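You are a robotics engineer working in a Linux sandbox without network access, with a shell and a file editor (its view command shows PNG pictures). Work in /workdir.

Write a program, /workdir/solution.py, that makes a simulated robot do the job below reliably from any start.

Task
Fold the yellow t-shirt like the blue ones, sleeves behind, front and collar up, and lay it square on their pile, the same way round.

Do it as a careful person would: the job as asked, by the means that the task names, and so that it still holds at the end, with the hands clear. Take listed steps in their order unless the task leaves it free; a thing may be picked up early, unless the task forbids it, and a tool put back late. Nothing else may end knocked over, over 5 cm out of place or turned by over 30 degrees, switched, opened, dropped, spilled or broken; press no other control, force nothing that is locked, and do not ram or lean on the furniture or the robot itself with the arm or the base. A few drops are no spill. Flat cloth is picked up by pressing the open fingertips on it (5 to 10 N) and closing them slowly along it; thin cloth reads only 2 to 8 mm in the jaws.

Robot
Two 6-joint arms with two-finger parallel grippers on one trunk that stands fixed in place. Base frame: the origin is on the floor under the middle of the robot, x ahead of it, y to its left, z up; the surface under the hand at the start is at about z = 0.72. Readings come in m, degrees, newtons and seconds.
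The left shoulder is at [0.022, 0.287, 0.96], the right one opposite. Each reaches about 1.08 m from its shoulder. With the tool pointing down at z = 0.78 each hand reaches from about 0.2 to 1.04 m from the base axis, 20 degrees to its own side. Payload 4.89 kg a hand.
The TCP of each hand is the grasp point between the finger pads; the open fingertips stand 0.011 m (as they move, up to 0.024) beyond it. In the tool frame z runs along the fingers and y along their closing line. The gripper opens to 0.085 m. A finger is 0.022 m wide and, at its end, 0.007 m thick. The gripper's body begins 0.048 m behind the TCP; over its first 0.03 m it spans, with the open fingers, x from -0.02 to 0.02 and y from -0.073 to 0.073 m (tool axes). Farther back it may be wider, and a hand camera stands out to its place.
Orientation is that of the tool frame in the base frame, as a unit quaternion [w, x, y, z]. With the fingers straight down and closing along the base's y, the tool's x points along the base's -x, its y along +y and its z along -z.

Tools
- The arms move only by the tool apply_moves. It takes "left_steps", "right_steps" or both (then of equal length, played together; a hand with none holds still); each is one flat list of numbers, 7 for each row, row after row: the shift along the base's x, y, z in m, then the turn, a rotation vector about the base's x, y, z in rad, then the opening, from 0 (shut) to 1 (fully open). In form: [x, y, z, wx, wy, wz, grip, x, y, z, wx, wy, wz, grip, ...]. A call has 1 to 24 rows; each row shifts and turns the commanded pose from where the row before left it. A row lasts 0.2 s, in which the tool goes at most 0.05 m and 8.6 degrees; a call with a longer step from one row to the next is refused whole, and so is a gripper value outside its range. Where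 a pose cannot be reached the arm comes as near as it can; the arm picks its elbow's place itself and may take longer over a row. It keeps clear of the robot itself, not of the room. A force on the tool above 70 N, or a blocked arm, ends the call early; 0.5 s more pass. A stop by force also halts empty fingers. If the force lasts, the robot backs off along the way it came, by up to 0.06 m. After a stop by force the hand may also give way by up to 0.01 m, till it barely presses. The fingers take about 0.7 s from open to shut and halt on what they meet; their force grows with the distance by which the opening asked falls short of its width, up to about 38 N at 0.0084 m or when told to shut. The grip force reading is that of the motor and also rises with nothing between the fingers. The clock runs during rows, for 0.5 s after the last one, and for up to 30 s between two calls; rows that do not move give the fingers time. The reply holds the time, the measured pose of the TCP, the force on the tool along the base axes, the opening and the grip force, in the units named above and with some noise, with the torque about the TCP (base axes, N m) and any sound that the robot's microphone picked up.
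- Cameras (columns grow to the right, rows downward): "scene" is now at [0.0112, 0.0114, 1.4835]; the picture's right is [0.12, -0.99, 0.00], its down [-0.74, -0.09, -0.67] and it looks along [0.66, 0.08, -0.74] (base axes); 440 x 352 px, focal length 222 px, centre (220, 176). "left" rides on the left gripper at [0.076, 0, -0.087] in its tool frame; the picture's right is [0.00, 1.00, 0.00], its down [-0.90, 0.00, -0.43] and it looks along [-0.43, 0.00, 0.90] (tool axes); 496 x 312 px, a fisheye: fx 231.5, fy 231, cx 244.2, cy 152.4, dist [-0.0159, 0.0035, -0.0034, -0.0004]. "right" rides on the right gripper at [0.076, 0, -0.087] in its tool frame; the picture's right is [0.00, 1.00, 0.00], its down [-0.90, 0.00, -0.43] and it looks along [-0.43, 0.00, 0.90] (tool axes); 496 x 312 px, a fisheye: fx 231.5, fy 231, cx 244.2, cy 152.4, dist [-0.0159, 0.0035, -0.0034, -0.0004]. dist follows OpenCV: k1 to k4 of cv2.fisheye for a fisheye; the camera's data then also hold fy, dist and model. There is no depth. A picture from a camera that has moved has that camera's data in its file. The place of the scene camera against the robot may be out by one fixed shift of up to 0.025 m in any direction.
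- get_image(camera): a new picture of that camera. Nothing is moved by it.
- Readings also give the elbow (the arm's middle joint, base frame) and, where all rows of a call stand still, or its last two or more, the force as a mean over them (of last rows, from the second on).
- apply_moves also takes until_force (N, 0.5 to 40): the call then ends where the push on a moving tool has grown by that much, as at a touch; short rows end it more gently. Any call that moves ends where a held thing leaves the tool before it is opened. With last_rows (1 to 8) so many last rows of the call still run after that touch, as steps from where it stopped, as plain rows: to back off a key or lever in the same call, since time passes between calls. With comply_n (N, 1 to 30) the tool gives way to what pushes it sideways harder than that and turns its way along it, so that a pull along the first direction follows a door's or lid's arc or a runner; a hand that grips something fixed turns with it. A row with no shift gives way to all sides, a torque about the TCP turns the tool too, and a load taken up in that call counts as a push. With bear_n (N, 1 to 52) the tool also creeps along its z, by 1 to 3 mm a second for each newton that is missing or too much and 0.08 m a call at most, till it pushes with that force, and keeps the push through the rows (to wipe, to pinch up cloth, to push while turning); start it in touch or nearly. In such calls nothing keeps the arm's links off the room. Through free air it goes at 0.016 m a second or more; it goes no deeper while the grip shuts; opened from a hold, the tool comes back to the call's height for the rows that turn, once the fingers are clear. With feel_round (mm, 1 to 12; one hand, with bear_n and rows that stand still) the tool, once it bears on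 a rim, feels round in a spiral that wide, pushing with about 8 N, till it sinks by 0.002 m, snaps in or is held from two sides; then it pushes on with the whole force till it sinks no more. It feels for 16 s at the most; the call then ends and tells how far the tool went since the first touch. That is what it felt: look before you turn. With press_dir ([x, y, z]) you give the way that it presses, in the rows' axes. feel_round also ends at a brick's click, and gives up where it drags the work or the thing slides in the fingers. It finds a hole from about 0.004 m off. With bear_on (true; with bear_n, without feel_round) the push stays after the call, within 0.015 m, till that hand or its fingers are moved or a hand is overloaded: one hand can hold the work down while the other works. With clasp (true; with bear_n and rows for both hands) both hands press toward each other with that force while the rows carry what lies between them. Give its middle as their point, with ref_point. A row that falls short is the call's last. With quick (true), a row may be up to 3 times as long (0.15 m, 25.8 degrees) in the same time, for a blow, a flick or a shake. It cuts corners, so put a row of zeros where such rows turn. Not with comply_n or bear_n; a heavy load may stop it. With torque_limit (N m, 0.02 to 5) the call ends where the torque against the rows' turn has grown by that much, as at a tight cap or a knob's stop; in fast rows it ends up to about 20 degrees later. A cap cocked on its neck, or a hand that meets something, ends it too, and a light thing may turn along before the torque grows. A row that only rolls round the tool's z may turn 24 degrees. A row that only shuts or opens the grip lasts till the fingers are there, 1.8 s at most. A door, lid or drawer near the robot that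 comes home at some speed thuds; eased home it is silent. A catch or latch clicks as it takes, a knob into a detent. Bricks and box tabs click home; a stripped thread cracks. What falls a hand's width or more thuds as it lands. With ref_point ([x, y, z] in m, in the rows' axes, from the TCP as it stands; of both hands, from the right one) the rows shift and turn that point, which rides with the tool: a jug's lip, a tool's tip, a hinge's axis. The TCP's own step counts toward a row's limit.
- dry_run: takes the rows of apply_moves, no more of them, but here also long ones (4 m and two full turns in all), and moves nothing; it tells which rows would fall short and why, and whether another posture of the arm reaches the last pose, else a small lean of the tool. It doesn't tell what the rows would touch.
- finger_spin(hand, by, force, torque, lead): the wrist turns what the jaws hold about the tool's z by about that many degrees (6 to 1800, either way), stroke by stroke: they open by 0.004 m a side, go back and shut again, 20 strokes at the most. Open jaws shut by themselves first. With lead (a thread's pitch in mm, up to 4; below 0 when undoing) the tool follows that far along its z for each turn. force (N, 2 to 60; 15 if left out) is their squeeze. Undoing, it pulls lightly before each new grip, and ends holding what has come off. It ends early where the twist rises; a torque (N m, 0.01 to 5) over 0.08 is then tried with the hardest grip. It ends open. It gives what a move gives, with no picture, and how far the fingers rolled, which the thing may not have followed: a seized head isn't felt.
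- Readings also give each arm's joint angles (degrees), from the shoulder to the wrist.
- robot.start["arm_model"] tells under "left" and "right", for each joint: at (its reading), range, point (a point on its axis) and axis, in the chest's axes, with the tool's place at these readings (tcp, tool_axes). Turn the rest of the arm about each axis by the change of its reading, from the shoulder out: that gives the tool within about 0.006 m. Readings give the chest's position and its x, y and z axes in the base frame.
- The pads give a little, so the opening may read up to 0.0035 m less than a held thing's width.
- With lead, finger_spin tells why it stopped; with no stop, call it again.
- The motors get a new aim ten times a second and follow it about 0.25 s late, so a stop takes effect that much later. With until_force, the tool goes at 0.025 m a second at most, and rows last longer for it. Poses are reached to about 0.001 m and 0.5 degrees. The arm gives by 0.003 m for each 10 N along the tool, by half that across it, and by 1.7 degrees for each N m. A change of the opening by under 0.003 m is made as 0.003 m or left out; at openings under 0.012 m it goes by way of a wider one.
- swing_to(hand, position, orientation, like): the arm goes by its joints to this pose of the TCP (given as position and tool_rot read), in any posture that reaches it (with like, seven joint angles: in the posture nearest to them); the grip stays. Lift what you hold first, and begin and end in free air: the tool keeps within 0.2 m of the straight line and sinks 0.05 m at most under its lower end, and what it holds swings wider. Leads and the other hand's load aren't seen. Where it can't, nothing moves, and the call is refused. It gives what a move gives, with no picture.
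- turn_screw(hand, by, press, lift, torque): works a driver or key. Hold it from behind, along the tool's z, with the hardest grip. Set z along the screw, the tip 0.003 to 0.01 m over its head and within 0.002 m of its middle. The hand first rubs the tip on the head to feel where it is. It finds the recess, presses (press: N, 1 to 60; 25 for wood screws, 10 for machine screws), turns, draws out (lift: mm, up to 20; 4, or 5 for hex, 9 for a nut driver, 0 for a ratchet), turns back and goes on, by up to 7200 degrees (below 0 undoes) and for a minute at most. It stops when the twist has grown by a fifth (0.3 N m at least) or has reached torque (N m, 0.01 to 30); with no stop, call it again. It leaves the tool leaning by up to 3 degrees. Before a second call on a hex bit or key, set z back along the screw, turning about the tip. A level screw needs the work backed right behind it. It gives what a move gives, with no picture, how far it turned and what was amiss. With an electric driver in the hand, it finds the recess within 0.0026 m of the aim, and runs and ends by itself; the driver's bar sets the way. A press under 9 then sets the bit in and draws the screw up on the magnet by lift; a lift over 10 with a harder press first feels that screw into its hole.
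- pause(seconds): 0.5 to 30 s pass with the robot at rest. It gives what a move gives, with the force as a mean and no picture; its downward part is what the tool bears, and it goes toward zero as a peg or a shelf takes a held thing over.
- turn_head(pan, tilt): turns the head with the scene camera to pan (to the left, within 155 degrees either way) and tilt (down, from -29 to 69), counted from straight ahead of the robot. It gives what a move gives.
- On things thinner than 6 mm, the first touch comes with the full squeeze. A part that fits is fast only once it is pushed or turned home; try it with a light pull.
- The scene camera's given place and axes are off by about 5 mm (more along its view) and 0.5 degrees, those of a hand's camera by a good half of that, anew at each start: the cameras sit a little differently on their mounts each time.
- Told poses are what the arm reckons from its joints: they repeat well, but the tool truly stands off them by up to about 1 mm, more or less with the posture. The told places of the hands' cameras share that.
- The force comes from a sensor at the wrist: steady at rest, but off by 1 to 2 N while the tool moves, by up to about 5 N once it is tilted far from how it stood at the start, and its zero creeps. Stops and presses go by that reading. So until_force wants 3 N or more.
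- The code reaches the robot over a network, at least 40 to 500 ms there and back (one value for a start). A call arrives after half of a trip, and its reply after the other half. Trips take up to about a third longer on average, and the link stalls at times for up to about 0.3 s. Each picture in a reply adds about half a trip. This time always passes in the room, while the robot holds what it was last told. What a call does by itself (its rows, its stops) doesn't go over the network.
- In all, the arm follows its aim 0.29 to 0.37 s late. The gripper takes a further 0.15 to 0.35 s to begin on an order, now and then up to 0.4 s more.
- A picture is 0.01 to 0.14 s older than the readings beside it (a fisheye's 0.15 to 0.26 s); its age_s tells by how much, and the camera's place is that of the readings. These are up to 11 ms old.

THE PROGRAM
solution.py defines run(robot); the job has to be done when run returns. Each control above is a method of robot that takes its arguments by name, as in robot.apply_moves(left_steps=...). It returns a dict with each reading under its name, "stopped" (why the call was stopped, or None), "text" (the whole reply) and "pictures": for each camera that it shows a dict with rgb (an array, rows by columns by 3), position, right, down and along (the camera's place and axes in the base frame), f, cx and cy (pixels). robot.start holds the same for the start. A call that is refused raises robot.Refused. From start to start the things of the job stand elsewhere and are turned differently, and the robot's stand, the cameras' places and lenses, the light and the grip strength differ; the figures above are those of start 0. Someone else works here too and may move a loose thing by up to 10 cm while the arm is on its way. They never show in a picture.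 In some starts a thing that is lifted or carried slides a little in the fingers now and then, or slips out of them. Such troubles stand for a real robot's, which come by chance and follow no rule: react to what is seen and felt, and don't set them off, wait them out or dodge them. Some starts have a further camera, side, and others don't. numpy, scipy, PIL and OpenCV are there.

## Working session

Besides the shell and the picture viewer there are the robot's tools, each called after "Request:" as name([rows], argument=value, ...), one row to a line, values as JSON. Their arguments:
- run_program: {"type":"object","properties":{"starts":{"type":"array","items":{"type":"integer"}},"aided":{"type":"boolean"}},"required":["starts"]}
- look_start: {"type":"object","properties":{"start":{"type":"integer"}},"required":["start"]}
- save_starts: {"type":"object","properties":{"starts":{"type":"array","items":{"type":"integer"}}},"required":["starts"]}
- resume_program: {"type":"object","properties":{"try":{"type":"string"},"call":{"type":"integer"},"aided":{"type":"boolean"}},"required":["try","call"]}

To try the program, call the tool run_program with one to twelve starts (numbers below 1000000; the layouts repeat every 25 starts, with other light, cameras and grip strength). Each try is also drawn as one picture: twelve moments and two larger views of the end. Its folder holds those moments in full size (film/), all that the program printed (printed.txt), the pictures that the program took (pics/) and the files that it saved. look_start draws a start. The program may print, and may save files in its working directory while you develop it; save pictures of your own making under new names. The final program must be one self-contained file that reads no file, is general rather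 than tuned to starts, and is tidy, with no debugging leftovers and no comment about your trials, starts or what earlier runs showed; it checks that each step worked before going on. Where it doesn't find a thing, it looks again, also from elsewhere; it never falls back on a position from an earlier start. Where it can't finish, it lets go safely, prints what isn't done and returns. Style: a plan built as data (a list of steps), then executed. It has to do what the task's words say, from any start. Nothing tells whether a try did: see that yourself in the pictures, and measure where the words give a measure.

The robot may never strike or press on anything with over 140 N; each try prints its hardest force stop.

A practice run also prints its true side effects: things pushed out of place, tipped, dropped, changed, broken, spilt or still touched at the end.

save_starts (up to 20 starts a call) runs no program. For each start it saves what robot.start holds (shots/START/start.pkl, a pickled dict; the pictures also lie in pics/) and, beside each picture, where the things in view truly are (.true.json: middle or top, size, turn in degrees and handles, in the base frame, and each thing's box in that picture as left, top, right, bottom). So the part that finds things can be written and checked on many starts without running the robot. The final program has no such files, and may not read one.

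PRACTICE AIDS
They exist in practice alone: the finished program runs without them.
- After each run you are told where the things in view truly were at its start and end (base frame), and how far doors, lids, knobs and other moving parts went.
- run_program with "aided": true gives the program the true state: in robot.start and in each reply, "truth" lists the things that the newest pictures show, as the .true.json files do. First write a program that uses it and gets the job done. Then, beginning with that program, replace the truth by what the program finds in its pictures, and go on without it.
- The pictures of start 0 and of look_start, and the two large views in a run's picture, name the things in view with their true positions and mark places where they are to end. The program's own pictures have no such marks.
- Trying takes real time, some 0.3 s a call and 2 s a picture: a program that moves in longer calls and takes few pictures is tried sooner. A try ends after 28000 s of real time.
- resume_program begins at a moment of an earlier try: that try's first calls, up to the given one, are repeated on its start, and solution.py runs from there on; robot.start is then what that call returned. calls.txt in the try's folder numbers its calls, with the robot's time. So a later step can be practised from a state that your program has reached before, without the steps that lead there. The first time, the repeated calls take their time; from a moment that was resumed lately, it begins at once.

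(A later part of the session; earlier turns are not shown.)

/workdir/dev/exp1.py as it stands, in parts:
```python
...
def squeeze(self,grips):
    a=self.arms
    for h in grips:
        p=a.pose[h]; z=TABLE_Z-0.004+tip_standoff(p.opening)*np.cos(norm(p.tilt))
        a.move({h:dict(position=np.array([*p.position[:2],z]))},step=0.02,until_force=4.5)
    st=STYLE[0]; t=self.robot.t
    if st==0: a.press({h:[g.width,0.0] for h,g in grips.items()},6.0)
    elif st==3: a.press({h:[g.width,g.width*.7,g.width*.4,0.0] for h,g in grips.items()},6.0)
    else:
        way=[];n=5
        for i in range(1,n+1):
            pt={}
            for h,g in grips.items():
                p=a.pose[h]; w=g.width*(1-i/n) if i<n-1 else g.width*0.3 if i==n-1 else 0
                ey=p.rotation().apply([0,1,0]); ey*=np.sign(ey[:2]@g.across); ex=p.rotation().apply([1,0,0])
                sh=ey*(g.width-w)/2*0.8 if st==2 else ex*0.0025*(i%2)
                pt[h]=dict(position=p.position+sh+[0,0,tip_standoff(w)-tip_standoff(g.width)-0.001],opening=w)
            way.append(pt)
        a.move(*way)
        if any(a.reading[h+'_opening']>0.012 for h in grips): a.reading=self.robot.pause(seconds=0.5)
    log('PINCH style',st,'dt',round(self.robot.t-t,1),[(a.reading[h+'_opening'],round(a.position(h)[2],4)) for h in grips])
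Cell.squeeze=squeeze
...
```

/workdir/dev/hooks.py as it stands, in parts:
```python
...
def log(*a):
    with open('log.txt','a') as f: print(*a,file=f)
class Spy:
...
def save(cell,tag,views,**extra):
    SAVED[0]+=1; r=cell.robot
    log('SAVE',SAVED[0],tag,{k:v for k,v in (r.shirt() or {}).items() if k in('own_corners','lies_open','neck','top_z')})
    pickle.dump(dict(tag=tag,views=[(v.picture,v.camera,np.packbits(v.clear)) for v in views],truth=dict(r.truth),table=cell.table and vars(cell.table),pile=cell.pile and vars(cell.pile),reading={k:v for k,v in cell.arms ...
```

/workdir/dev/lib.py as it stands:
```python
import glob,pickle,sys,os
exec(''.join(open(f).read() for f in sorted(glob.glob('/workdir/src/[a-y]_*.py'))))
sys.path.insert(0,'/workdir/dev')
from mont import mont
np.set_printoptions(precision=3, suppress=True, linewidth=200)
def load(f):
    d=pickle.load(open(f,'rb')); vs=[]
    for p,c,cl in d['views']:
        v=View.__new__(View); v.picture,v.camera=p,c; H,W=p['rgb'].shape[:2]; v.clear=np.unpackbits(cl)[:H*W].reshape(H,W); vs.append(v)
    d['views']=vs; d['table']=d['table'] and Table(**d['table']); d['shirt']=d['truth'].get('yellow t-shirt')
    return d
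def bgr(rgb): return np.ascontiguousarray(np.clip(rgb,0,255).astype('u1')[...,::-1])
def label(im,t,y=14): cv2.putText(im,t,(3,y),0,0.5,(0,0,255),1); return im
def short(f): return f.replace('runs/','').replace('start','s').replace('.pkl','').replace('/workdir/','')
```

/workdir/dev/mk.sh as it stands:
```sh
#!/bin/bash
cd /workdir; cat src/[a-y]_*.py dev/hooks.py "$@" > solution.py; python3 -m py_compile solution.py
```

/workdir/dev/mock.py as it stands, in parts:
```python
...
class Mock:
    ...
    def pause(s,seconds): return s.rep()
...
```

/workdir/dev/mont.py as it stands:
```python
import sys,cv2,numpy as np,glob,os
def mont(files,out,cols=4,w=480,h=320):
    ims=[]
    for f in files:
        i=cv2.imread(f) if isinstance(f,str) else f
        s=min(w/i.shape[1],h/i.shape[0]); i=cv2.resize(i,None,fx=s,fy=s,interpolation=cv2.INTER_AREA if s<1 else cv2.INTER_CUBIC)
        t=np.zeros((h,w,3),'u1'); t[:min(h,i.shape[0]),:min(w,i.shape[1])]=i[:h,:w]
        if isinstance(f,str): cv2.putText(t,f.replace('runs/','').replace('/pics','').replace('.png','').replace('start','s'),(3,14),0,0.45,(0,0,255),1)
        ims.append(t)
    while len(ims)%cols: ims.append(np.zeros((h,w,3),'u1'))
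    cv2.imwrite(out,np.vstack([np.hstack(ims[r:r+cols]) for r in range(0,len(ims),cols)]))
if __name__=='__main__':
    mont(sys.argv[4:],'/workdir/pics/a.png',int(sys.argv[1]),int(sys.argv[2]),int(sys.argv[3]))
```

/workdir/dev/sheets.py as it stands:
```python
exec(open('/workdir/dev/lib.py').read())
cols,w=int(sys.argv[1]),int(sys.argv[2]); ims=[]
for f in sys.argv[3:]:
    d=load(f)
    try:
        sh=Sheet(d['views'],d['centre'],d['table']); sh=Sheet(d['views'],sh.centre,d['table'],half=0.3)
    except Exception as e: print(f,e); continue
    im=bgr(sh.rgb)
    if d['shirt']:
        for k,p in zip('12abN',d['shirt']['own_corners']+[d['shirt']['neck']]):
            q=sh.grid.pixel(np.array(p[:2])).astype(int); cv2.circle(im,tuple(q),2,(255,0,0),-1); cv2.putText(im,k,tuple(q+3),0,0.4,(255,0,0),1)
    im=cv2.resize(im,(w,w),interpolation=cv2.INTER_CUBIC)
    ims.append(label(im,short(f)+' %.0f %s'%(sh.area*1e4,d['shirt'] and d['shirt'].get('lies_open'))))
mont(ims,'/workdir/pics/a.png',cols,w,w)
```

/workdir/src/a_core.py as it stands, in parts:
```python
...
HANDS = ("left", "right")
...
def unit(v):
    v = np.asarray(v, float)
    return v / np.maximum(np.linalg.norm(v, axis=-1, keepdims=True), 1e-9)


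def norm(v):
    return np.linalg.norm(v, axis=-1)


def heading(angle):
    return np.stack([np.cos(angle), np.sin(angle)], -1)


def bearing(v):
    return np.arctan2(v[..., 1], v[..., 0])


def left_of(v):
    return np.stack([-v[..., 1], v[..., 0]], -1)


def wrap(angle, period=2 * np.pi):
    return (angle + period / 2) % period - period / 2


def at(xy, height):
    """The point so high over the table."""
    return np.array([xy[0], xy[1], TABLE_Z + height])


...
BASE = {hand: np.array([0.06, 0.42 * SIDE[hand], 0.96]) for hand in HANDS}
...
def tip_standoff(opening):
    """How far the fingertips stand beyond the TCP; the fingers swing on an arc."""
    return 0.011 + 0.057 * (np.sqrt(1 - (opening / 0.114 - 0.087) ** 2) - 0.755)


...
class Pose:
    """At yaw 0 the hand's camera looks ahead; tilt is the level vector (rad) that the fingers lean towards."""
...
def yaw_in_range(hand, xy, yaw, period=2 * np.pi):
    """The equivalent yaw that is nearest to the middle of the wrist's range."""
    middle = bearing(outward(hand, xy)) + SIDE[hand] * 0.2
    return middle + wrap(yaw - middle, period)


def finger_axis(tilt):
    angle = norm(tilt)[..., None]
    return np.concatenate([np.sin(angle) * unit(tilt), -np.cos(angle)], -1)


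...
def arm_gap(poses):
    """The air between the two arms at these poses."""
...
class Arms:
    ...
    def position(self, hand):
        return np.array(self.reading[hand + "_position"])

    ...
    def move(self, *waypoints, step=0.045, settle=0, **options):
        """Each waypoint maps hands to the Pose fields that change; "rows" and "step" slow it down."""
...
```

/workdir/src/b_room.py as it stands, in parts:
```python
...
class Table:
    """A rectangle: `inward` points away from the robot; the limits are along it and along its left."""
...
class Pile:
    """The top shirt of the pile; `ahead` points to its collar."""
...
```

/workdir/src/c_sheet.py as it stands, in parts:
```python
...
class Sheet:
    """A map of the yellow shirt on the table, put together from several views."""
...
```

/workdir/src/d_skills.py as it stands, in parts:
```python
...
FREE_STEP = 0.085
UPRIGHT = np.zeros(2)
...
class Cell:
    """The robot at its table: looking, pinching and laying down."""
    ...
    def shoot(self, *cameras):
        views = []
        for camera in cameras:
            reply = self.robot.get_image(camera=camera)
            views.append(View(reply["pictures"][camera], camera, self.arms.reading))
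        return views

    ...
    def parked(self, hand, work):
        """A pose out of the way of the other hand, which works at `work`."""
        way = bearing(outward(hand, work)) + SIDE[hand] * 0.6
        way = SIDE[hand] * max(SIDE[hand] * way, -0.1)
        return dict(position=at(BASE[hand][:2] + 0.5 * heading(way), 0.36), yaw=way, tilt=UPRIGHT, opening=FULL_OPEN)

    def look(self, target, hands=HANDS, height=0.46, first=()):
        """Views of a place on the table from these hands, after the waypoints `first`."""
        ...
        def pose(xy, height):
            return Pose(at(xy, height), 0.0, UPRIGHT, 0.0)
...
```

View /workdir/pics/a.png

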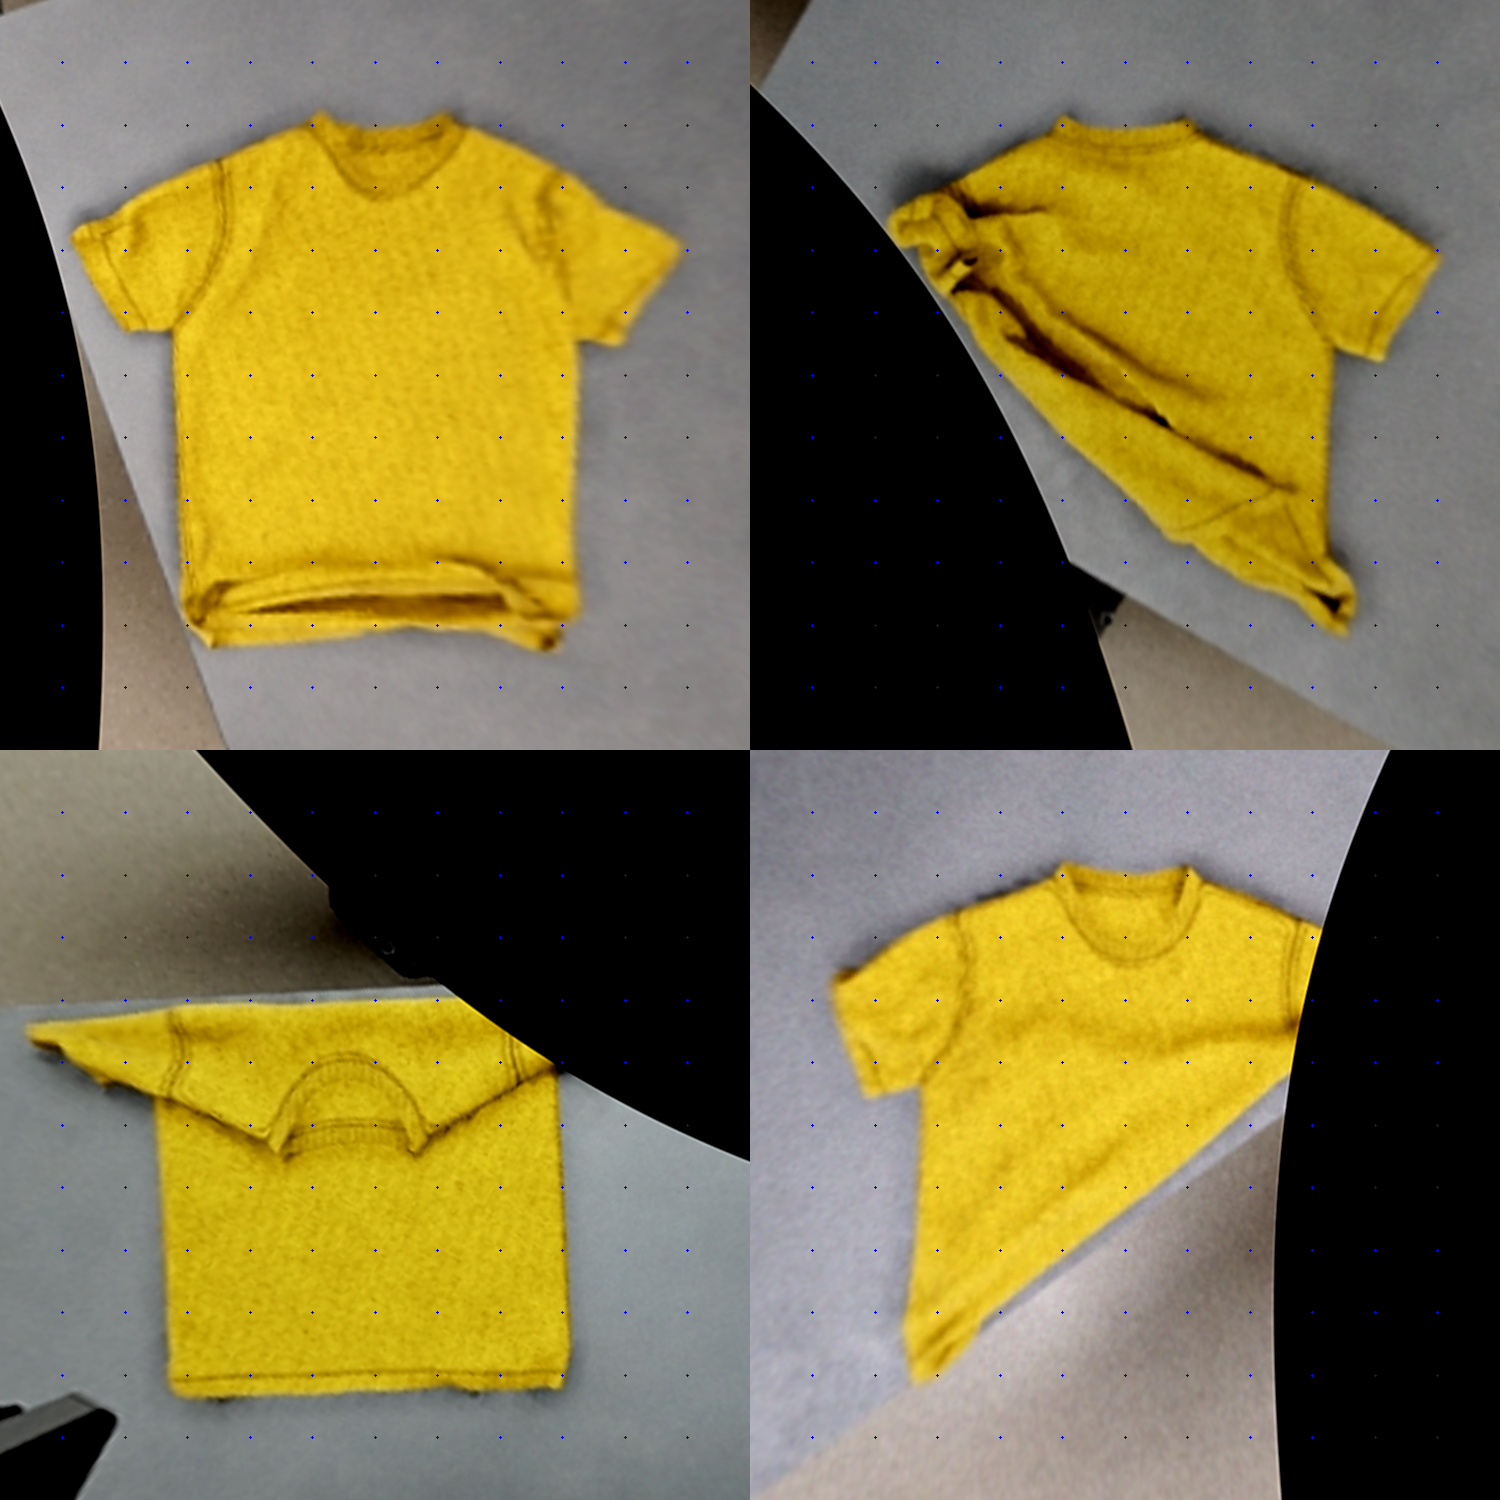

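```bash
cd /workdir; for s in 0 1 2 3 7 9 10 11 12 13 21 24; do echo -n "s$s: "; grep PINCH runs/009_start$s/log.txt | sed -e 's/np.float64//g; s/PINCH style//' | tr '\n' ' '; echo; done; cat > /tmp/g.py <<'EOF'
exec(open('/workdir/dev/lib.py').read())
import time
def P(x,y,z): return Pose(np.array([x,y,z]),0,UPRIGHT,0)
t=time.time()
print(arm_gap({'left':P(0.889,0.638,0.757),'right':P(0.555,0.361,0.904)}),arm_gap({'left':P(0.638,0.813,0.756),'right':P(0.37,0.455,0.79)}),time.time()-t)
EOF
python3 /tmp/g.py; tail -3 runs/009_start9/calls.txt | cut -c1-200; python3 -c "
import pickle;d=pickle.load(open('runs/009_start9/v07_spread.pkl','rb'));print(d['truth']);print(d['reading'])"
```

```text
s0:  0 dt 3.3 [(0.0059, (0.7544))]  0 dt 2.5 [(0.0031, (0.7455))]  0 dt 3.3 [(0.0048, (0.7483))]  0 dt 5.9 [(0.0031, (0.7455)), (0.0045, (0.7464))] 
s1:  2 dt 1.8 [(0.0026, (0.7519))]  2 dt 2.4 [(0.0059, (0.7531))]  2 dt 2.4 [(0.005, (0.7493))]  2 dt 2.7 [(0.0033, (0.7472)), (0.0056, (0.7497))] 
s2:  2 dt 2.6 [(0.0053, (0.7557))]  2 dt 2.3 [(0.0031, (0.7464))]  2 dt 2.4 [(0.0031, (0.7466))] 
s3:  1 dt 1.9 [(0.0041, (0.7522))]  1 dt 2.0 [(0.0056, (0.7522))]  1 dt 2.0 [(0.0071, (0.7498))] 
s7:  1 dt 1.8 [(0.0061, (0.7573))]  1 dt 1.7 [(0.0044, (0.7472))] 
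s9:  1 dt 2.0 [(0.0057, (0.7562))]  1 dt 2.0 [(0.0046, (0.7489))]  1 dt 2.7 [(0.0061, (0.7471))]  1 dt 2.7 [(0.003, (0.7458)), (0.0034, (0.7464))] 
s10:  0 dt 6.1 [(0.006, (0.75))]  0 dt 2.5 [(0.0048, (0.7524))] 
s11:  2 dt 1.7 [(0.0065, (0.7564))]  2 dt 1.7 [(0.0032, (0.7459))]  2 dt 1.7 [(0.0049, (0.749))]  2 dt 3.0 [(0.0036, (0.7456)), (0.0043, (0.7478))] 
s12:  1 dt 3.2 [(0.0062, (0.7563))]  1 dt 2.9 [(0.0035, (0.7477))] 
s13:  2 dt 1.7 [(0.0065, (0.7558))]  2 dt 2.4 [(0.003, (0.7466))]  2 dt 1.7 [(0.0057, (0.7482))]  2 dt 1.7 [(0.0061, (0.7506)), (0.0034, (0.7466))] 
s21:  2 dt 1.8 [(0.0053, (0.7554))]  2 dt 1.8 [(0.0053, (0.7465))]  2 dt 1.8 [(0.0044, (0.7476))]  2 dt 1.8 [(0.0053, (0.7466)), (0.0037, (0.7467))] 
s24:  1 dt 2.0 [(0.0032, (0.7512))]  1 dt 2.0 [(0.0032, (0.7496))]  1 dt 2.0 [(0.0032, (0.7465))]  1 dt 2.0 [(0.0044, (0.7467)), (0.0044, (0.7466))] 
-0.0038415847734333125 -0.014519355308276888 0.004335165023803711
41 106.5 s apply_moves
42 106.9 s get_image
43 107.5 s get_image
{'yellow t-shirt': {'name': 'yellow t-shirt', 'centre': [0.654, -0.328, 0.724], 'corners': [[0.506, -0.54, 0.724], [0.842, -0.503, 0.727], [0.646, -0.064, 0.731], [0.406, -0.279, 0.729]], 'top_z': 0.743, 'own_corners': [[0.417, -0.293, 0.737], [0.521, -0.537, 0.74], [0.845, -0.494, 0.732], [0.657, -0.069, 0.732]], 'lies_open': 0.93, 'neck': [0.828, -0.247, 0.722]}, 'pile0.73': {'name': 'folded blue t-shirt', 'centre': [0.147, -0.875, 0.73], 'size': [0.189, 0.229, 0.021], 'yaw': -151.0, 'tilt': 0, 'foot_top_z': [0.718, 0.742]}, 'pile0.75': {'name': 'folded blue t-shirt', 'centre': [0.148, -0.877, 0.751], 'size': [0.189, 0.229, 0.021], 'yaw': -149.0, 'tilt': 0, 'foot_top_z': [0.741, 0.762]}}
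{'stopped': None, 't': 106.5, 'left_position': [0.6532, -0.1371, 1.1163], 'left_tool_rot': [0.117, 0.422, 0.897, -0.057], 'left_force': [-0.3, 0.0, -0.1], 'left_mean force': [0.17, 0.4, 1.09], 'left_torque': [-0.02, -0.05, -0.06], 'left_opening': 0.0851, 'left_grip_force': 0.1, 'left_joint angles': [32.3, 36.3, 0.0, 50.3, 100.9, 85.2, -17.6], 'left_elbow': [0.2691, 0.28, 1.302], 'right_position': [0.6598, -0.4166, 1.0935], 'right_tool_rot': [0.0, -0.086, 0.996, -0.003], 'right_force': [0.7, -0.5, 0.1], 'right_mean force': [0.0, 0.61, 1.12], 'right_torque': [0.04, 0.1, 0.01], 'right_opening': 0.0851, 'right_grip_force': 0.1, 'right_joint angles': [-12.5, 12.8, 0.0, 82.9, 95.8, 90.3, -22.3], 'right_elbow': [0.1539, -0.4339, 1.3739], "left joints allow a turn about the tool's z of": [150.0, -190.0], "right joints allow a turn about the tool's z of": [190.0, -150.0], 'chest position': [-0.0002, 0.0, 0.9599], 'chest axes': [[1.0, 0.0001, 0.0], [-0.0001, 1.0, -0.0001], [0.0, 0.0001, 1.0]], 'head pan, tilt': [-27.0, 41.9], 'truth': [{'name': 'yellow t-shirt', 'centre': [0.654, -0.328, 0.724], 'corners': [[0.506, -0.54, 0.724], [0.842, -0.503, 0.727], [0.646, -0.064, 0.731], [0.406, -0.279, 0.729]], 'top_z': 0.743, 'own_corners': [[0.417, -0.293, 0.737], [0.521, -0.537, 0.74], [0.845, -0.494, 0.732], [0.657, -0.069, 0.732]], 'lies_open': 0.93, 'neck': [0.828, -0.247, 0.722]}]}
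```

```bash
cd /workdir; cat > dev/exp2.py <<'EOF'
def see(cell,tag,target,hands=HANDS,first=(),height=0.36):
    v=cell.look(target,hands,height,first); save(cell,tag,v,centre=target); cell.sheet=Sheet(v,target,cell.table); return cell.sheet
def scoop(cell,h,edge,across,bite,beta,clear=0.012,th=0.015,push=0.002):
    a=cell.arms; w0=bite+clear; inner=edge+bite*across
    tilt=np.radians(beta)*across; ax=finger_axis(tilt)
    yaw=yaw_in_range(h,edge,bearing(across)+np.pi/2,np.pi)
    def tcp(w,z): return at(inner-w/2*across,z+w/2*np.sin(np.radians(beta)))-tip_standoff(w)*ax
    a.move({h:dict(position=tcp(w0,th+0.06),yaw=yaw,tilt=tilt,opening=w0)},{'rows':1},{h:dict(position=tcp(w0,th)),'step':0.032},step=FREE_STEP)
    a.move({h:dict(position=tcp(w0,-0.005))},step=0.02,until_force=4.5)
    z=a.position(h)[2]-tcp(w0,0)[2]; log('touch at',round(z,4))
    a.move(*[{h:dict(position=tcp(w,z-push),opening=w)} for w in w0*np.array([.8,.6,.4,.3,0])])
    if a.reading[h+'_opening']>0.016: a.reading=cell.robot.pause(seconds=0.5)
    log('PINCH',beta,bite,a.reading[h+'_opening'],a.reading[h+'_force'])
    return inner
def carry(cell,h,p0,p1,peak,end,lean=0.0):
    a=cell.arms; u=unit(p1-p0); t0=a.pose[h].tilt; pts=[]
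    n=max(5,int(norm(p1-p0)/0.03))
    for i in range(1,n+1):
        s=i/n; f=(1-np.cos(np.pi*s))/2; f=0.5*f+0.5*s
        tilt=t0*(1-s)+s*(-np.radians(lean)*u)
        pts.append({h:dict(position=at(p0+f*(p1-p0),peak*np.sin(np.pi*s)+end*s+0.003*(1-s))-0.024*finger_axis(tilt),tilt=tilt)})
    a.move(*pts); log('carried',a.reading[h+'_opening'])
    p=a.pose[h].position
    return [{h:dict(opening=0.03)},{h:dict(position=p+[*(0.01*u),0.02])},{h:dict(position=p+[*(0.01*u),0.07])}]
def run(robot):
    robot=Spy(robot); cell=Cell(robot); a=cell.arms
    cell.table=Table(np.array([0.706,-0.708]),0.480,1.225,-0.80,0.598); cell.pile=Pile(np.array([.148,-.877]),heading(np.radians(-59)),.189,.229,.042)
    try:
        N=np.array([0.828,-0.247]); ah=unit(N-np.array([0.469,-0.415])); o=N+0.012*ah+0.004*-left_of(ah); lf=left_of(ah)
        P=lambda x,y:o+x*lf-y*ah
        h='right'; mid=P(0,0.21)
        a.move({'left':cell.parked('left',mid)},step=FREE_STEP)
        sh=see(cell,'flat',mid,[h])
        def side(sh,sg,y):
            d=sh.outline-o; m=abs(-d@ah-y)<0.004; return (sg*(d[m]@lf)).max()
        for sg,b1,b2 in ((-1,0,6),(1,6,12)):
            x=side(sh,sg,0.145); xh=side(sh,sg,0.385); log('side',sg,x,xh)
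            p=scoop(cell,h,P(sg*x,0.14),-sg*lf,0.028,b1); xi=x-0.028
            sh=see(cell,'sleeve',mid,[h],carry(cell,h,p,P(sg*(2*0.093-xi+0.008),0.14),0.6*(xi-0.093),0.015))
            xh=side(sh,sg,0.385); log('hem',xh)
            p=scoop(cell,h,P(sg*xh,0.385),-sg*lf,0.02,b2); xi=xh-0.02
            sh=see(cell,'side',mid,[h],carry(cell,h,p,P(sg*(2*0.085-xi+0.008),0.385),0.6*(xi-0.085),0.012))
        d=sh.outline-o; yh=(-d@ah)[abs(d@lf)<0.01].max(); log('len',yh)
        p=scoop(cell,h,P(0,yh),ah,0.03,10); yi=yh-0.03
        sh=see(cell,'half',P(0,0.12),[h],carry(cell,h,p,P(0,2*0.225-yi+0.015),0.7*(yi-0.225),0.025))
        d=sh.outline-o; yf=(-d@ah)[abs(d@lf)<0.01].max(); log('fold',yf)
        p=scoop(cell,h,P(0,yf),ah,0.03,15,th=0.03)
        pl=cell.pile; end=pl.centre-(0.229/2-0.025)*pl.ahead; L=0.205
        yaw=a.pose[h].yaw+wrap(bearing(pl.ahead)-bearing(-ah)); log('yaw',a.pose[h].yaw,yaw,yaw_in_range(h,end,yaw))
        yaw=yaw_in_range(h,end,yaw)
        a.move({h:dict(position=at(P(0,yf-0.08),0.11),tilt=UPRIGHT)},{h:dict(position=at(P(0,0.03),0.26))},{h:dict(position=at(P(0,0.03),0.31))})
        a.move({h:dict(position=at(end+L*pl.ahead,0.31),yaw=yaw)},settle=3)
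        save(cell,'hang',cell.shoot('scene',h),centre=end)
        a.move({h:dict(position=at(end+L*pl.ahead,0.042+0.024+L))},{h:dict(position=at(end+0.07*pl.ahead,0.042+0.024+0.1))},{h:dict(position=at(end,0.042+0.024+0.015))},step=0.03)
        p=a.pose[h].position
        see(cell,'placed',pl.centre,[h],[{h:dict(opening=0.035)},{h:dict(position=p+[*(-0.01*pl.ahead),0.02])},{h:dict(position=p+[*(-0.01*pl.ahead),0.07])}])
    except Exception:
        log(traceback.format_exc()); print(traceback.format_exc().splitlines()[-1])
    print('wall',round(time.time()-robot.t0))
EOF
dev/mk.sh dev/exp2.py; python3 dev/mock.py 9 2>&1 | tail; tail -5 /tmp/mock/log.txt
```

```text
== start 9
Setback: the yellow shirt is not in sight
wall 0
t 4
  File "<string>", line 792, in run
  File "<string>", line 761, in see
  File "<string>", line 519, in __init__
Setback: the yellow shirt is not in sight
```

Request:
resume_program(try="009_start9", call=43, aided=true)

```text
start 9: the program ran to its end; ended at 157 s after 25 calls; force stops 1, the hardest at 77 N; side effects: child tee is still touched; picture: runs/010_start9/film.png
truly, at the start (base frame, m): yellow t-shirt middle [0.36, -0.562, 0.745], its own corners (two of the hem, then the upper outer ends) [[0.313, -0.514, 0.722], [0.341, -0.578, 0.747], [0.403, -0.491, 0.721], [0.289, -0.599, 0.721]], the middle of its top edge [0.461, -0.564, 0.721], 21% lying open
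truly, at the end (base frame, m): yellow t-shirt middle [0.655, -0.339, 0.728], its own corners (two of the hem, then the upper outer ends) [[0.433, -0.357, 0.727], [0.49, -0.477, 0.739], [0.735, -0.306, 0.74], [0.758, -0.295, 0.759]], the middle of its top edge [0.827, -0.246, 0.722], 57% lying open
<run_path>.Setback: the right hand did not get where it was sent
wall 205
```

```bash
cd /workdir; grep -v '^  ' runs/010_start9/log.txt | cut -c1-250; python3 dev/sheets.py 3 560 runs/010_start9/v*.pkl
```

```text
1 110.3 _run_code l[0.558 0.37  1.08 ] F[-0.1  0.3  0.1] o85.1 
2 112.1 see/look r[ 0.646 -0.336  0.993] F[0.2 0.1 0.4] o85.1 
3 pic right
SAVE 1 flat {'top_z': 0.743, 'own_corners': [[0.417, -0.293, 0.737], [0.521, -0.537, 0.74], [0.845, -0.494, 0.732], [0.657, -0.069, 0.732]], 'lies_open': 0.93, 'neck': [0.828, -0.247, 0.722]}
side -1 0.21876568022565696 0.15616172468230652
4 115.1 scoop r[ 0.803 -0.496  0.758] F[0.6 1.  0.8] o39.9 
5 117.0 scoop r[ 0.803 -0.496  0.745] F[0.2 0.6 2. ] o39.9 stopped in row 2 (right hand): the force on the tool changed by as much as was asked; the 
touch at 0.0022
6 119.5 scoop r[ 0.795 -0.478  0.747] F[ 0.4 -0.6  4. ] o3.0 
PINCH 0 0.028 0.003 [0.4, -0.6, 4.0]
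7 121.7 carry r[ 0.714 -0.307  0.757] F[-0.1  0.2  0.5] o3.0 
carried 0.003
8 124.3 see/look r[ 0.646 -0.336  0.993] F[-0.5  0.3  0.3] o85.1 
9 pic right
SAVE 2 sleeve {'top_z': 0.75, 'own_corners': [[0.417, -0.293, 0.737], [0.53, -0.529, 0.739], [0.733, -0.29, 0.75], [0.657, -0.069, 0.732]], 'lies_open': 0.78, 'neck': [0.828, -0.247, 0.722]}
hem 0.15265485363349313
10 127.4 scoop r[ 0.556 -0.545  0.761] F[-0.2 -0.1  0.9] o32.3 
11 129.3 scoop r[ 0.556 -0.546  0.746] F[-0.5  0.3  1.9] o32.3 stopped in row 2 (right hand): the force on the tool changed by as much as was asked; the 
touch at 0.0003
12 131.4 scoop r[ 0.551 -0.532  0.746] F[ 1.1 -2.2  9.7] o2.3 
PINCH 6 0.02 0.0023 [1.1, -2.2, 9.7]
13 133.4 carry r[ 0.51  -0.449  0.753] F[ 0.7 -0.7  2.3] o1.9 
carried 0.0019
14 136.1 see/look r[ 0.646 -0.335  0.992] F[-0.1  0.4  0.4] o85.1 
15 pic right
SAVE 3 side {'top_z': 0.75, 'own_corners': [[0.415, -0.294, 0.735], [0.485, -0.463, 0.735], [0.732, -0.293, 0.75], [0.657, -0.069, 0.732]], 'lies_open': 0.78, 'neck': [0.828, -0.247, 0.722]}
side 1 0.22768171064760426 -0.020115311418841417
16 139.1 scoop r[ 0.619 -0.104  0.759] F[0.3 0.8 0.5] o39.9 
17 141.1 scoop r[ 0.62  -0.104  0.745] F[0.9 0.4 0.6] o39.9 stopped in row 1 (right hand): the force on the tool changed by as much as was asked; the 
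touch at 0.0002
18 144.0 scoop r[ 0.629 -0.122  0.746] F[0.5 1.1 6.8] o2.3 
PINCH 6 0.028 0.0023 [0.5, 1.1, 6.8]
19 146.4 carry r[ 0.716 -0.31   0.756] F[-0.8  0.7  1.3] o2.3 
carried 0.0023
20 149.1 see/look r[ 0.645 -0.335  0.993] F[-0.1  1.  -0.1] o84.7 
21 pic right
SAVE 4 sleeve {'top_z': 0.76, 'own_corners': [[0.429, -0.332, 0.729], [0.485, -0.463, 0.735], [0.736, -0.305, 0.741], [0.76, -0.294, 0.76]], 'lies_open': 0.58, 'neck': [0.829, -0.247, 0.722]}
hem -0.01564468156380735
22 152.1 scoop r[ 0.498 -0.422  0.761] F[0.7 1.2 0.3] o32.3 
23 153.9 scoop r[ 0.498 -0.422  0.75 ] F[1.7 0.4 2.4] o31.9 stopped in row 1 (right hand): the force on the tool changed by as much as was asked; the 
touch at 0.0032
24 155.8 scoop r[ 0.505 -0.435  0.747] F[0.6 3.1 6.5] o1.5 
PINCH 12 0.02 0.0015 [0.6, 3.1, 6.5]
25 157.3 carry r[ 0.501 -0.424  0.748] F[ 1.5 -0.1  1.5] o1.5 stopped in row 3 (right hand): the force on the tool passed its limit at 77 N (the reading stops so far: 1, the hardest at 77 N
Traceback (most recent call last):
<run_path>.Setback: the right hand did not get where it was sent
```

View /workdir/pics/a.png

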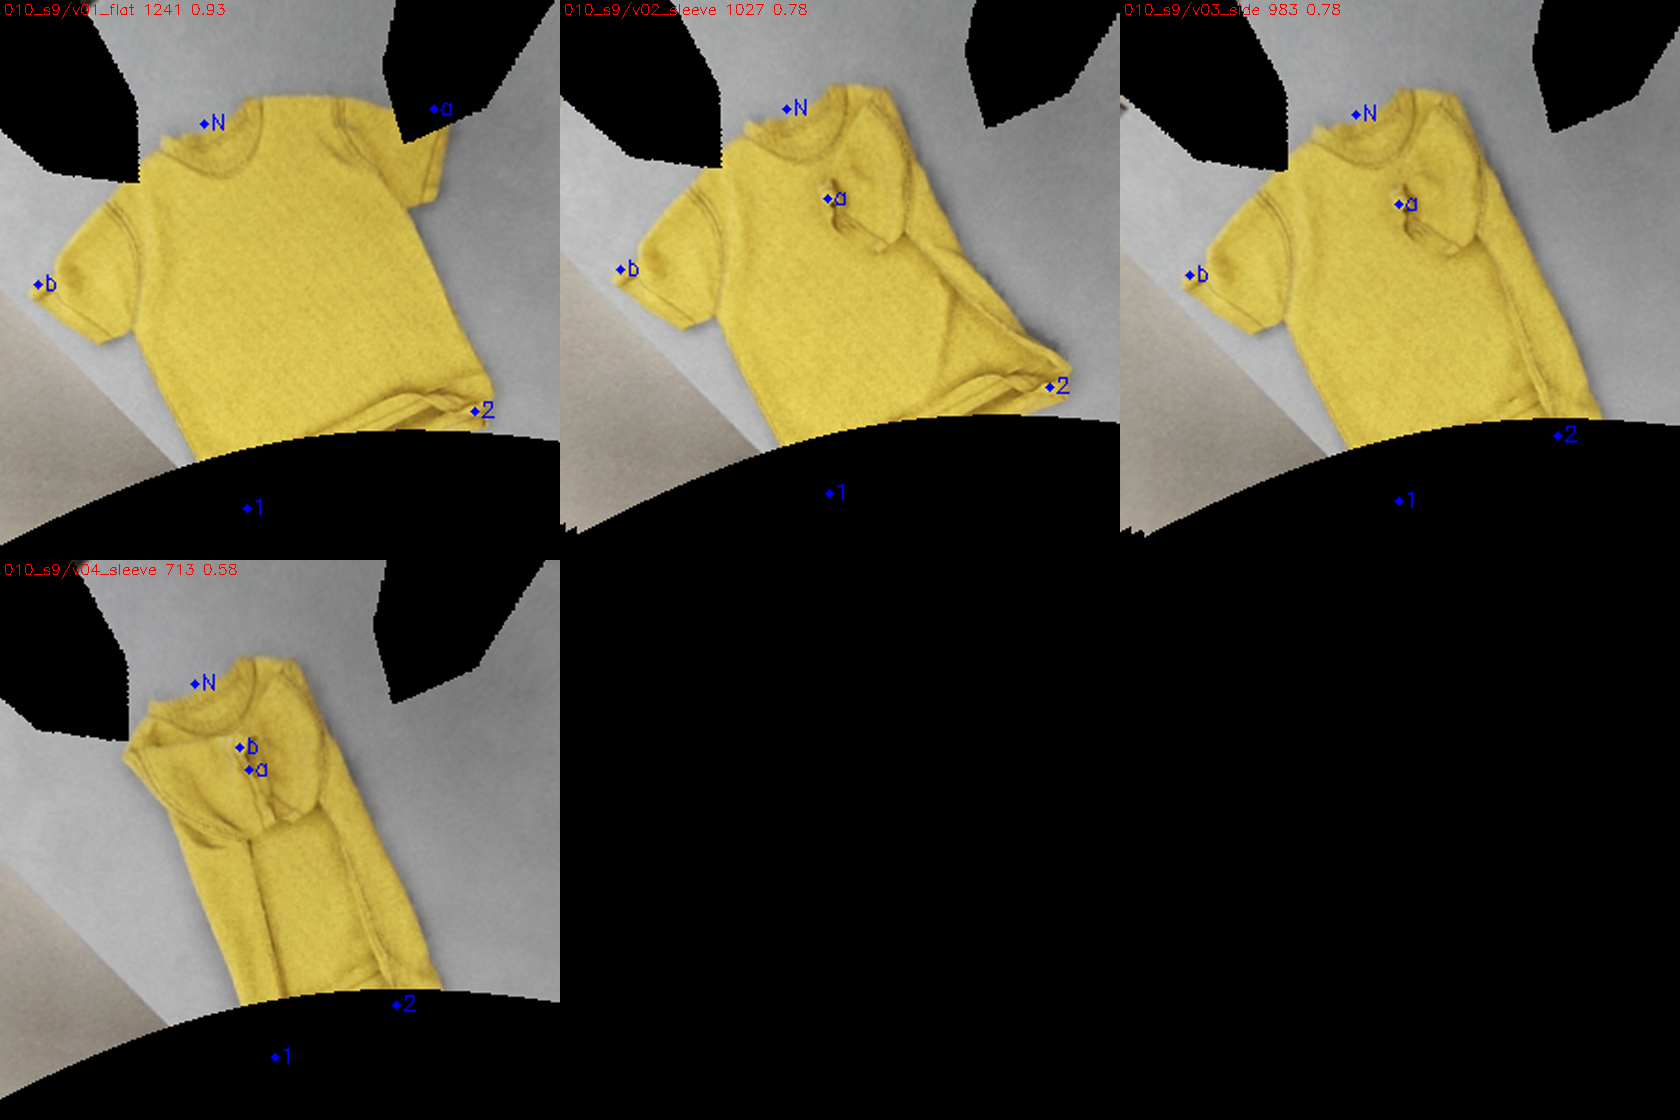

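```bash
cd /workdir; sed -i 's/first=(),height=0.36/first=(),height=0.47/; s/peak\*np.sin/max(peak,0.02)*np.sin/' dev/exp2.py; python3 - <<'EOF'
s=open('/workdir/dev/exp2.py').read()
s=s.replace("""log('hem',xh)
""","""log('hem',xh)
            if xh<0.105: continue
""")
s=s.replace("((-1,0,6),(1,6,12))","((-1,0,4),(1,0,4))")
open('/workdir/dev/exp2.py','w').write(s)
EOF
dev/mk.sh dev/exp2.py
```

```text
(no output)
```

Request:
resume_program(try="009_start9", call=43, aided=true)

```text
start 9: the program ran to its end; ended at 202 s after 43 calls; force stops 0; side effects: none; picture: runs/011_start9/film.png
truly, at the start (base frame, m): yellow t-shirt middle [0.36, -0.562, 0.745], its own corners (two of the hem, then the upper outer ends) [[0.313, -0.514, 0.722], [0.341, -0.578, 0.747], [0.403, -0.491, 0.721], [0.289, -0.599, 0.721]], the middle of its top edge [0.461, -0.564, 0.721], 21% lying open
truly, at the end (base frame, m): yellow t-shirt middle [0.156, -0.896, 0.784], its own corners (two of the hem, then the upper outer ends) [[0.153, -0.934, 0.775], [0.255, -0.897, 0.769], [0.197, -0.924, 0.763], [0.144, -0.957, 0.763]], the middle of its top edge [0.205, -0.972, 0.762], 25% lying open; folded blue t-shirt middle [0.148, -0.877, 0.751], turned -149.0 degrees; folded blue t-shirt middle [0.147, -0.875, 0.73], turned -151.0 degrees
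wall 422
```

```bash
cd /workdir; grep -v '^  ' runs/011_start9/log.txt | tail -32| cut -c1-250; python3 dev/sheets.py 4 470 runs/011_start9/v*.pkl
```

```text
25 158.3 carry r[ 0.458 -0.337  0.753] F[0.4 0.  3.3] o4.9 
carried 0.0049
26 161.1 see/look r[ 0.621 -0.338  1.102] F[-0.2  0.9  0.4] o85.1 
27 pic right
SAVE 5 side {'top_z': 0.755, 'own_corners': [[0.429, -0.347, 0.734], [0.489, -0.459, 0.738], [0.737, -0.319, 0.741], [0.727, -0.264, 0.748]], 'lies_open': 0.56, 'neck': [0.829, -0.248, 0.722]}
len 0.42761522468734114
28 164.4 scoop r[ 0.458 -0.424  0.762] F[0.4 0.5 0.4] o41.4 
29 166.3 scoop r[ 0.458 -0.425  0.746] F[1.1 1.1 1.7] o41.4 stopped in row 2 (right hand): the force on the tool changed by as much as was asked; the 
touch at 0.0004
30 169.0 scoop r[ 0.477 -0.416  0.745] F[-1.3  0.7  7.7] o2.7 
PINCH 10 0.03 0.0027 [-1.3, 0.7, 7.7]
31 172.4 carry r[ 0.779 -0.274  0.766] F[-0.6  0.3  0.5] o2.7 
carried 0.0027
32 175.5 see/look r[ 0.704 -0.302  1.103] F[0.  0.2 0.5] o84.7 
33 pic right
SAVE 6 half {'top_z': 0.79, 'own_corners': [[0.73, -0.321, 0.765], [0.765, -0.345, 0.753], [0.74, -0.316, 0.734], [0.738, -0.261, 0.734]], 'lies_open': 0.29, 'neck': [0.829, -0.248, 0.722]}
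fold 0.23575449682777694
34 178.8 scoop r[ 0.63  -0.344  0.777] F[0.1 0.4 1. ] o42.2 
35 181.3 scoop r[ 0.63  -0.344  0.748] F[1.2 0.1 1.7] o42.2 stopped in row 2 (right hand): the force on the tool changed by as much as was asked; the 
touch at 0.0009
36 184.1 scoop r[ 0.649 -0.336  0.746] F[-1.3 -0.7  8.3] o3.0 
PINCH 15 0.03 0.003 [-1.3, -0.7, 8.3]
yaw -1.1331022568542444 0.5410520681182425 0.541052068118242
37 187.1 _run_code r[ 0.813 -0.258  1.027] F[ 0.4  0.3 -0.5] o3.0 
38 192.9 _run_code r[ 0.206 -0.976  1.03 ] F[ 0.5  0.2 -0.5] o3.0 
39 pic scene
40 pic right
SAVE 7 hang {'top_z': 1.019, 'own_corners': [[0.16, -0.941, 0.812], [0.251, -0.908, 0.812], [0.191, -0.954, 0.851], [0.156, -0.984, 0.805]], 'lies_open': 0.14, 'neck': [0.198, -0.978, 0.79]}
41 197.5 _run_code r[ 0.102 -0.8    0.802] F[ 0.  -0.1  0.5] o3.0 
42 200.9 see/look r[ 0.142 -0.849  1.103] F[ 0.4  1.2 -0.4] o85.1 
43 pic right
SAVE 8 placed {'top_z': 0.829, 'own_corners': [[0.153, -0.934, 0.775], [0.255, -0.897, 0.769], [0.197, -0.924, 0.763], [0.144, -0.957, 0.763]], 'lies_open': 0.25, 'neck': [0.205, -0.972, 0.762]}
```

View /workdir/pics/a.png

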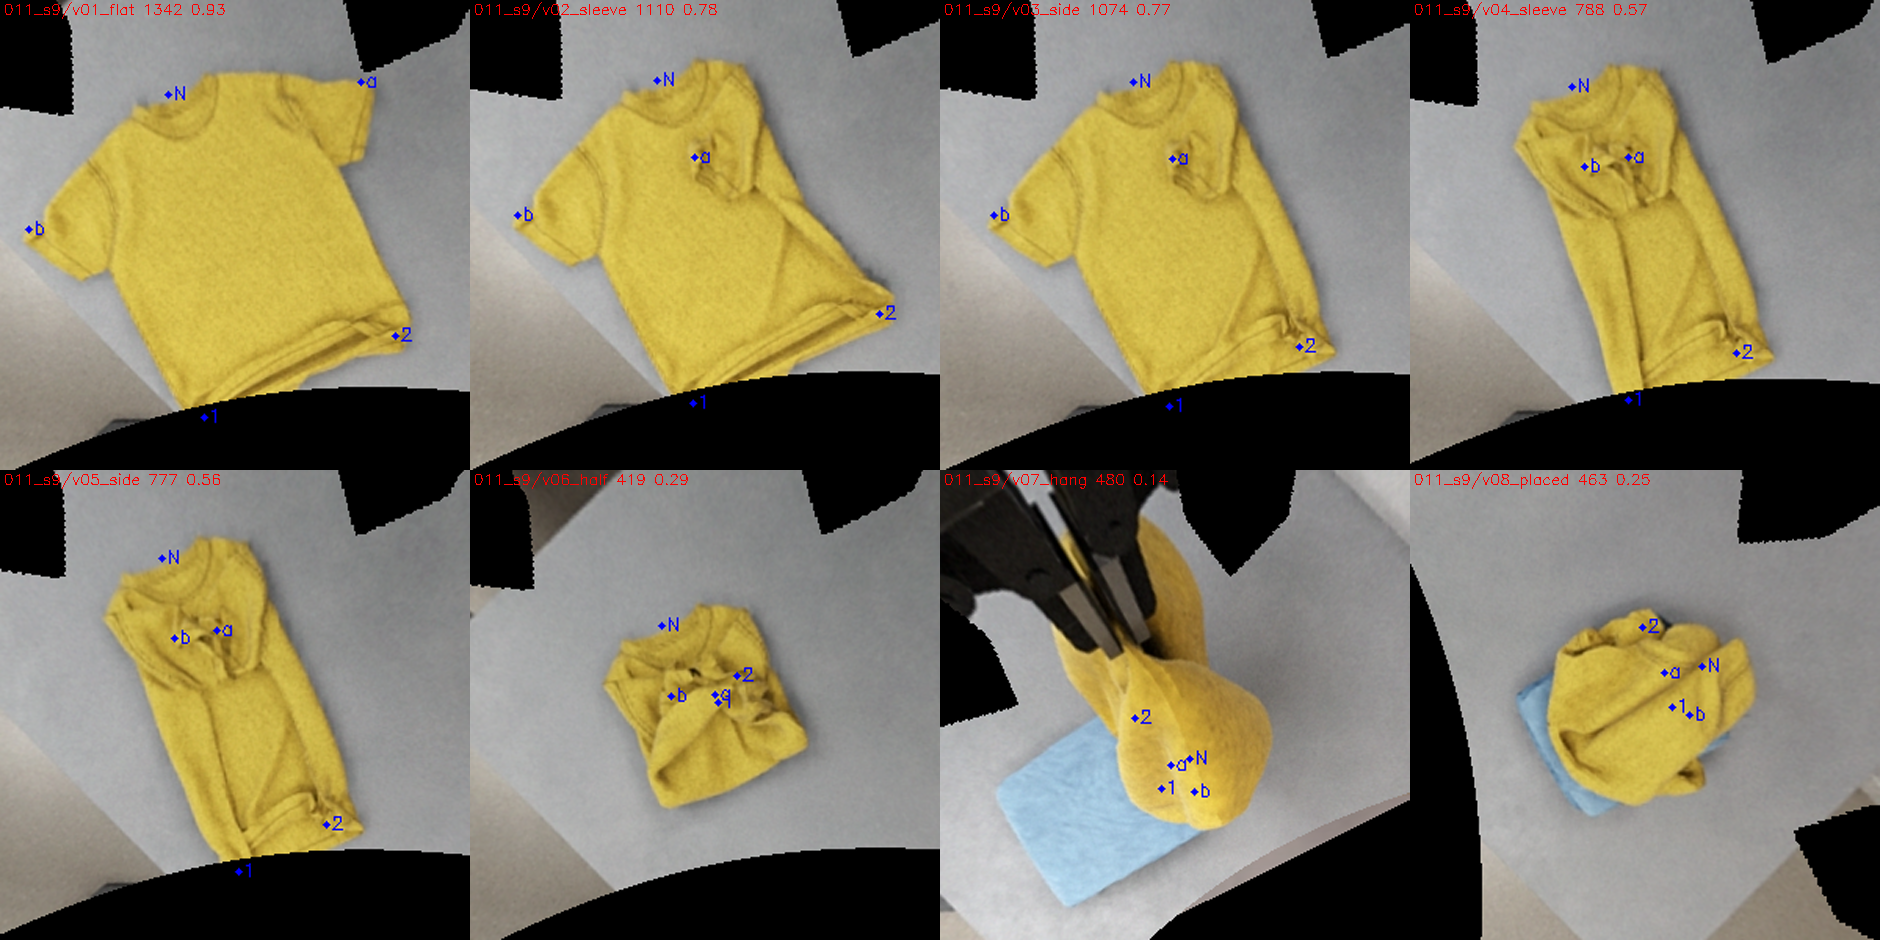

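```bash
cd /workdir; cat > /tmp/p.py <<'EOF'
exec(open('/workdir/dev/lib.py').read())
import json
for n in range(25):
    ps=[];sh=None
    for f in glob.glob(f'shots/{n}/pics/*.true.json'):
        for t in json.load(open(f))['things']:
            if 'size' in t and 'blue' in t['name']: ps.append((t['centre'][2],t['centre'],t['yaw'],t['size']))
            if 'yellow' in t['name']: sh=t['centre']
    if not ps: print(n,'none',sh); continue
    _,c,yaw,size=max(ps); c=np.array(c[:2]); ah=heading(np.radians(yaw+90))
    cs=[c+a*.1*ah+b*.075*left_of(ah) for a,b in ((1,1),(-1,1),(1,-1),(-1,-1))]
    print(n,c,round(wrap(yaw+90,360)),'heap',sh[:2],'L',norm(np.array(cs)-BASE['left'][:2]).round(2),'R',norm(np.array(cs)-BASE['right'][:2]).round(2),len({p[0] for p in ps}))
EOF
python3 /tmp/p.py; python3 dev/mont.py 3 620 390 runs/011_start9/pics/*0[5-9][0-9]_right.png; ls runs/011_start9/pics/*.png
```

```text
0 [ 0.777 -0.357] -21 heap [0.673, -0.036] L [1.12 0.93 1.18 1.01] R [0.84 0.67 0.78 0.6 ] 2
1 [ 0.639 -0.362] -25 heap [0.612, 0.037] L [1.03 0.85 1.1  0.93] R [0.71 0.55 0.64 0.46] 2
2 [ 0.597 -0.465] -15 heap [0.614, -0.133] L [1.06 0.91 1.16 1.02] R [0.65 0.46 0.63 0.43] 2
3 [ 0.873 -0.352] 31 heap [0.8, -0.09] L [1.08 1.03 1.22 1.17] R [0.88 0.69 0.94 0.77] 2
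4 [ 0.691 -0.478] 2 heap [0.742, -0.175] L [1.1  0.98 1.22 1.11] R [0.73 0.53 0.74 0.55] 2
5 [ 0.783 -0.517] 26 heap [0.736, -0.136] L [1.14 1.09 1.28 1.24] R [0.78 0.6  0.85 0.7 ] 2
6 [ 0.752 -0.49 ] -18 heap [0.749, -0.184] L [1.19 1.02 1.27 1.11] R [0.81 0.62 0.78 0.58] 2
7 none [0.507, 0.344, 0.745]
8 [ 0.79  -0.296] 26 heap [0.715, -0.007] L [0.99 0.92 1.13 1.07] R [0.82 0.62 0.86 0.67] 2
9 none [0.36, -0.562, 0.745]
10 none [0.612, 0.397, 0.745]
11 [ 0.875 -0.227] 24 heap [0.74, 0.071] L [1.03 0.93 1.15 1.07] R [0.93 0.73 0.95 0.76] 1
12 [0.756 0.297] 29 heap [0.491, 0.451] L [0.75 0.58 0.83 0.69] R [1.12 0.93 1.08 0.88] 2
13 [ 0.716 -0.639] 30 heap [0.69, -0.151] L [1.18 1.17 1.33 1.32] R [0.71 0.57 0.81 0.69] 2
14 [ 0.735 -0.449] 22 heap [0.742, -0.153] L [1.06 1.   1.2  1.15] R [0.74 0.55 0.8  0.63] 2
15 [ 0.671 -0.567] 10 heap [0.645, -0.088] L [1.13 1.06 1.27 1.2 ] R [0.7  0.51 0.75 0.58] 2
16 none [0.429, -0.513, 0.745]
17 [ 0.831 -0.511] 15 heap [0.771, -0.248] L [1.19 1.1  1.32 1.24] R [0.85 0.66 0.9  0.72] 2
18 [ 0.717 -0.538] 15 heap [0.735, -0.198] L [1.13 1.06 1.27 1.2 ] R [0.73 0.55 0.79 0.62] 2
19 [ 0.704 -0.576] -24 heap [0.726, -0.189] L [1.23 1.06 1.31 1.15] R [0.78 0.59 0.75 0.55] 2
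20 [ 0.793 -0.619] -13 heap [0.786, -0.217] L [1.3  1.15 1.4  1.25] R [0.86 0.66 0.87 0.67] 2
21 [ 0.799 -0.661] -23 heap [0.849, -0.228] L [1.36 1.18 1.43 1.27] R [0.89 0.69 0.87 0.67] 2
22 [ 0.842 -0.456] 12 heap [0.714, -0.09] L [1.17 1.06 1.29 1.2 ] R [0.87 0.67 0.9  0.71] 2
23 [ 0.742 -0.585] 25 heap [0.768, -0.217] L [1.16 1.13 1.31 1.28] R [0.74 0.58 0.83 0.68] 2
24 [ 0.727 -0.465] 16 heap [0.795, -0.113] L [1.08 1.   1.22 1.15] R [0.74 0.55 0.79 0.61] 2
runs/011_start9/pics/060_right.png
runs/011_start9/pics/063_right.png
runs/011_start9/pics/071_right.png
runs/011_start9/pics/078_right.png
runs/011_start9/pics/086_right.png
runs/011_start9/pics/093_right.png
runs/011_start9/pics/101_right.png
runs/011_start9/pics/108_scene.png
runs/011_start9/pics/109_right.png
runs/011_start9/pics/112_right.png
```

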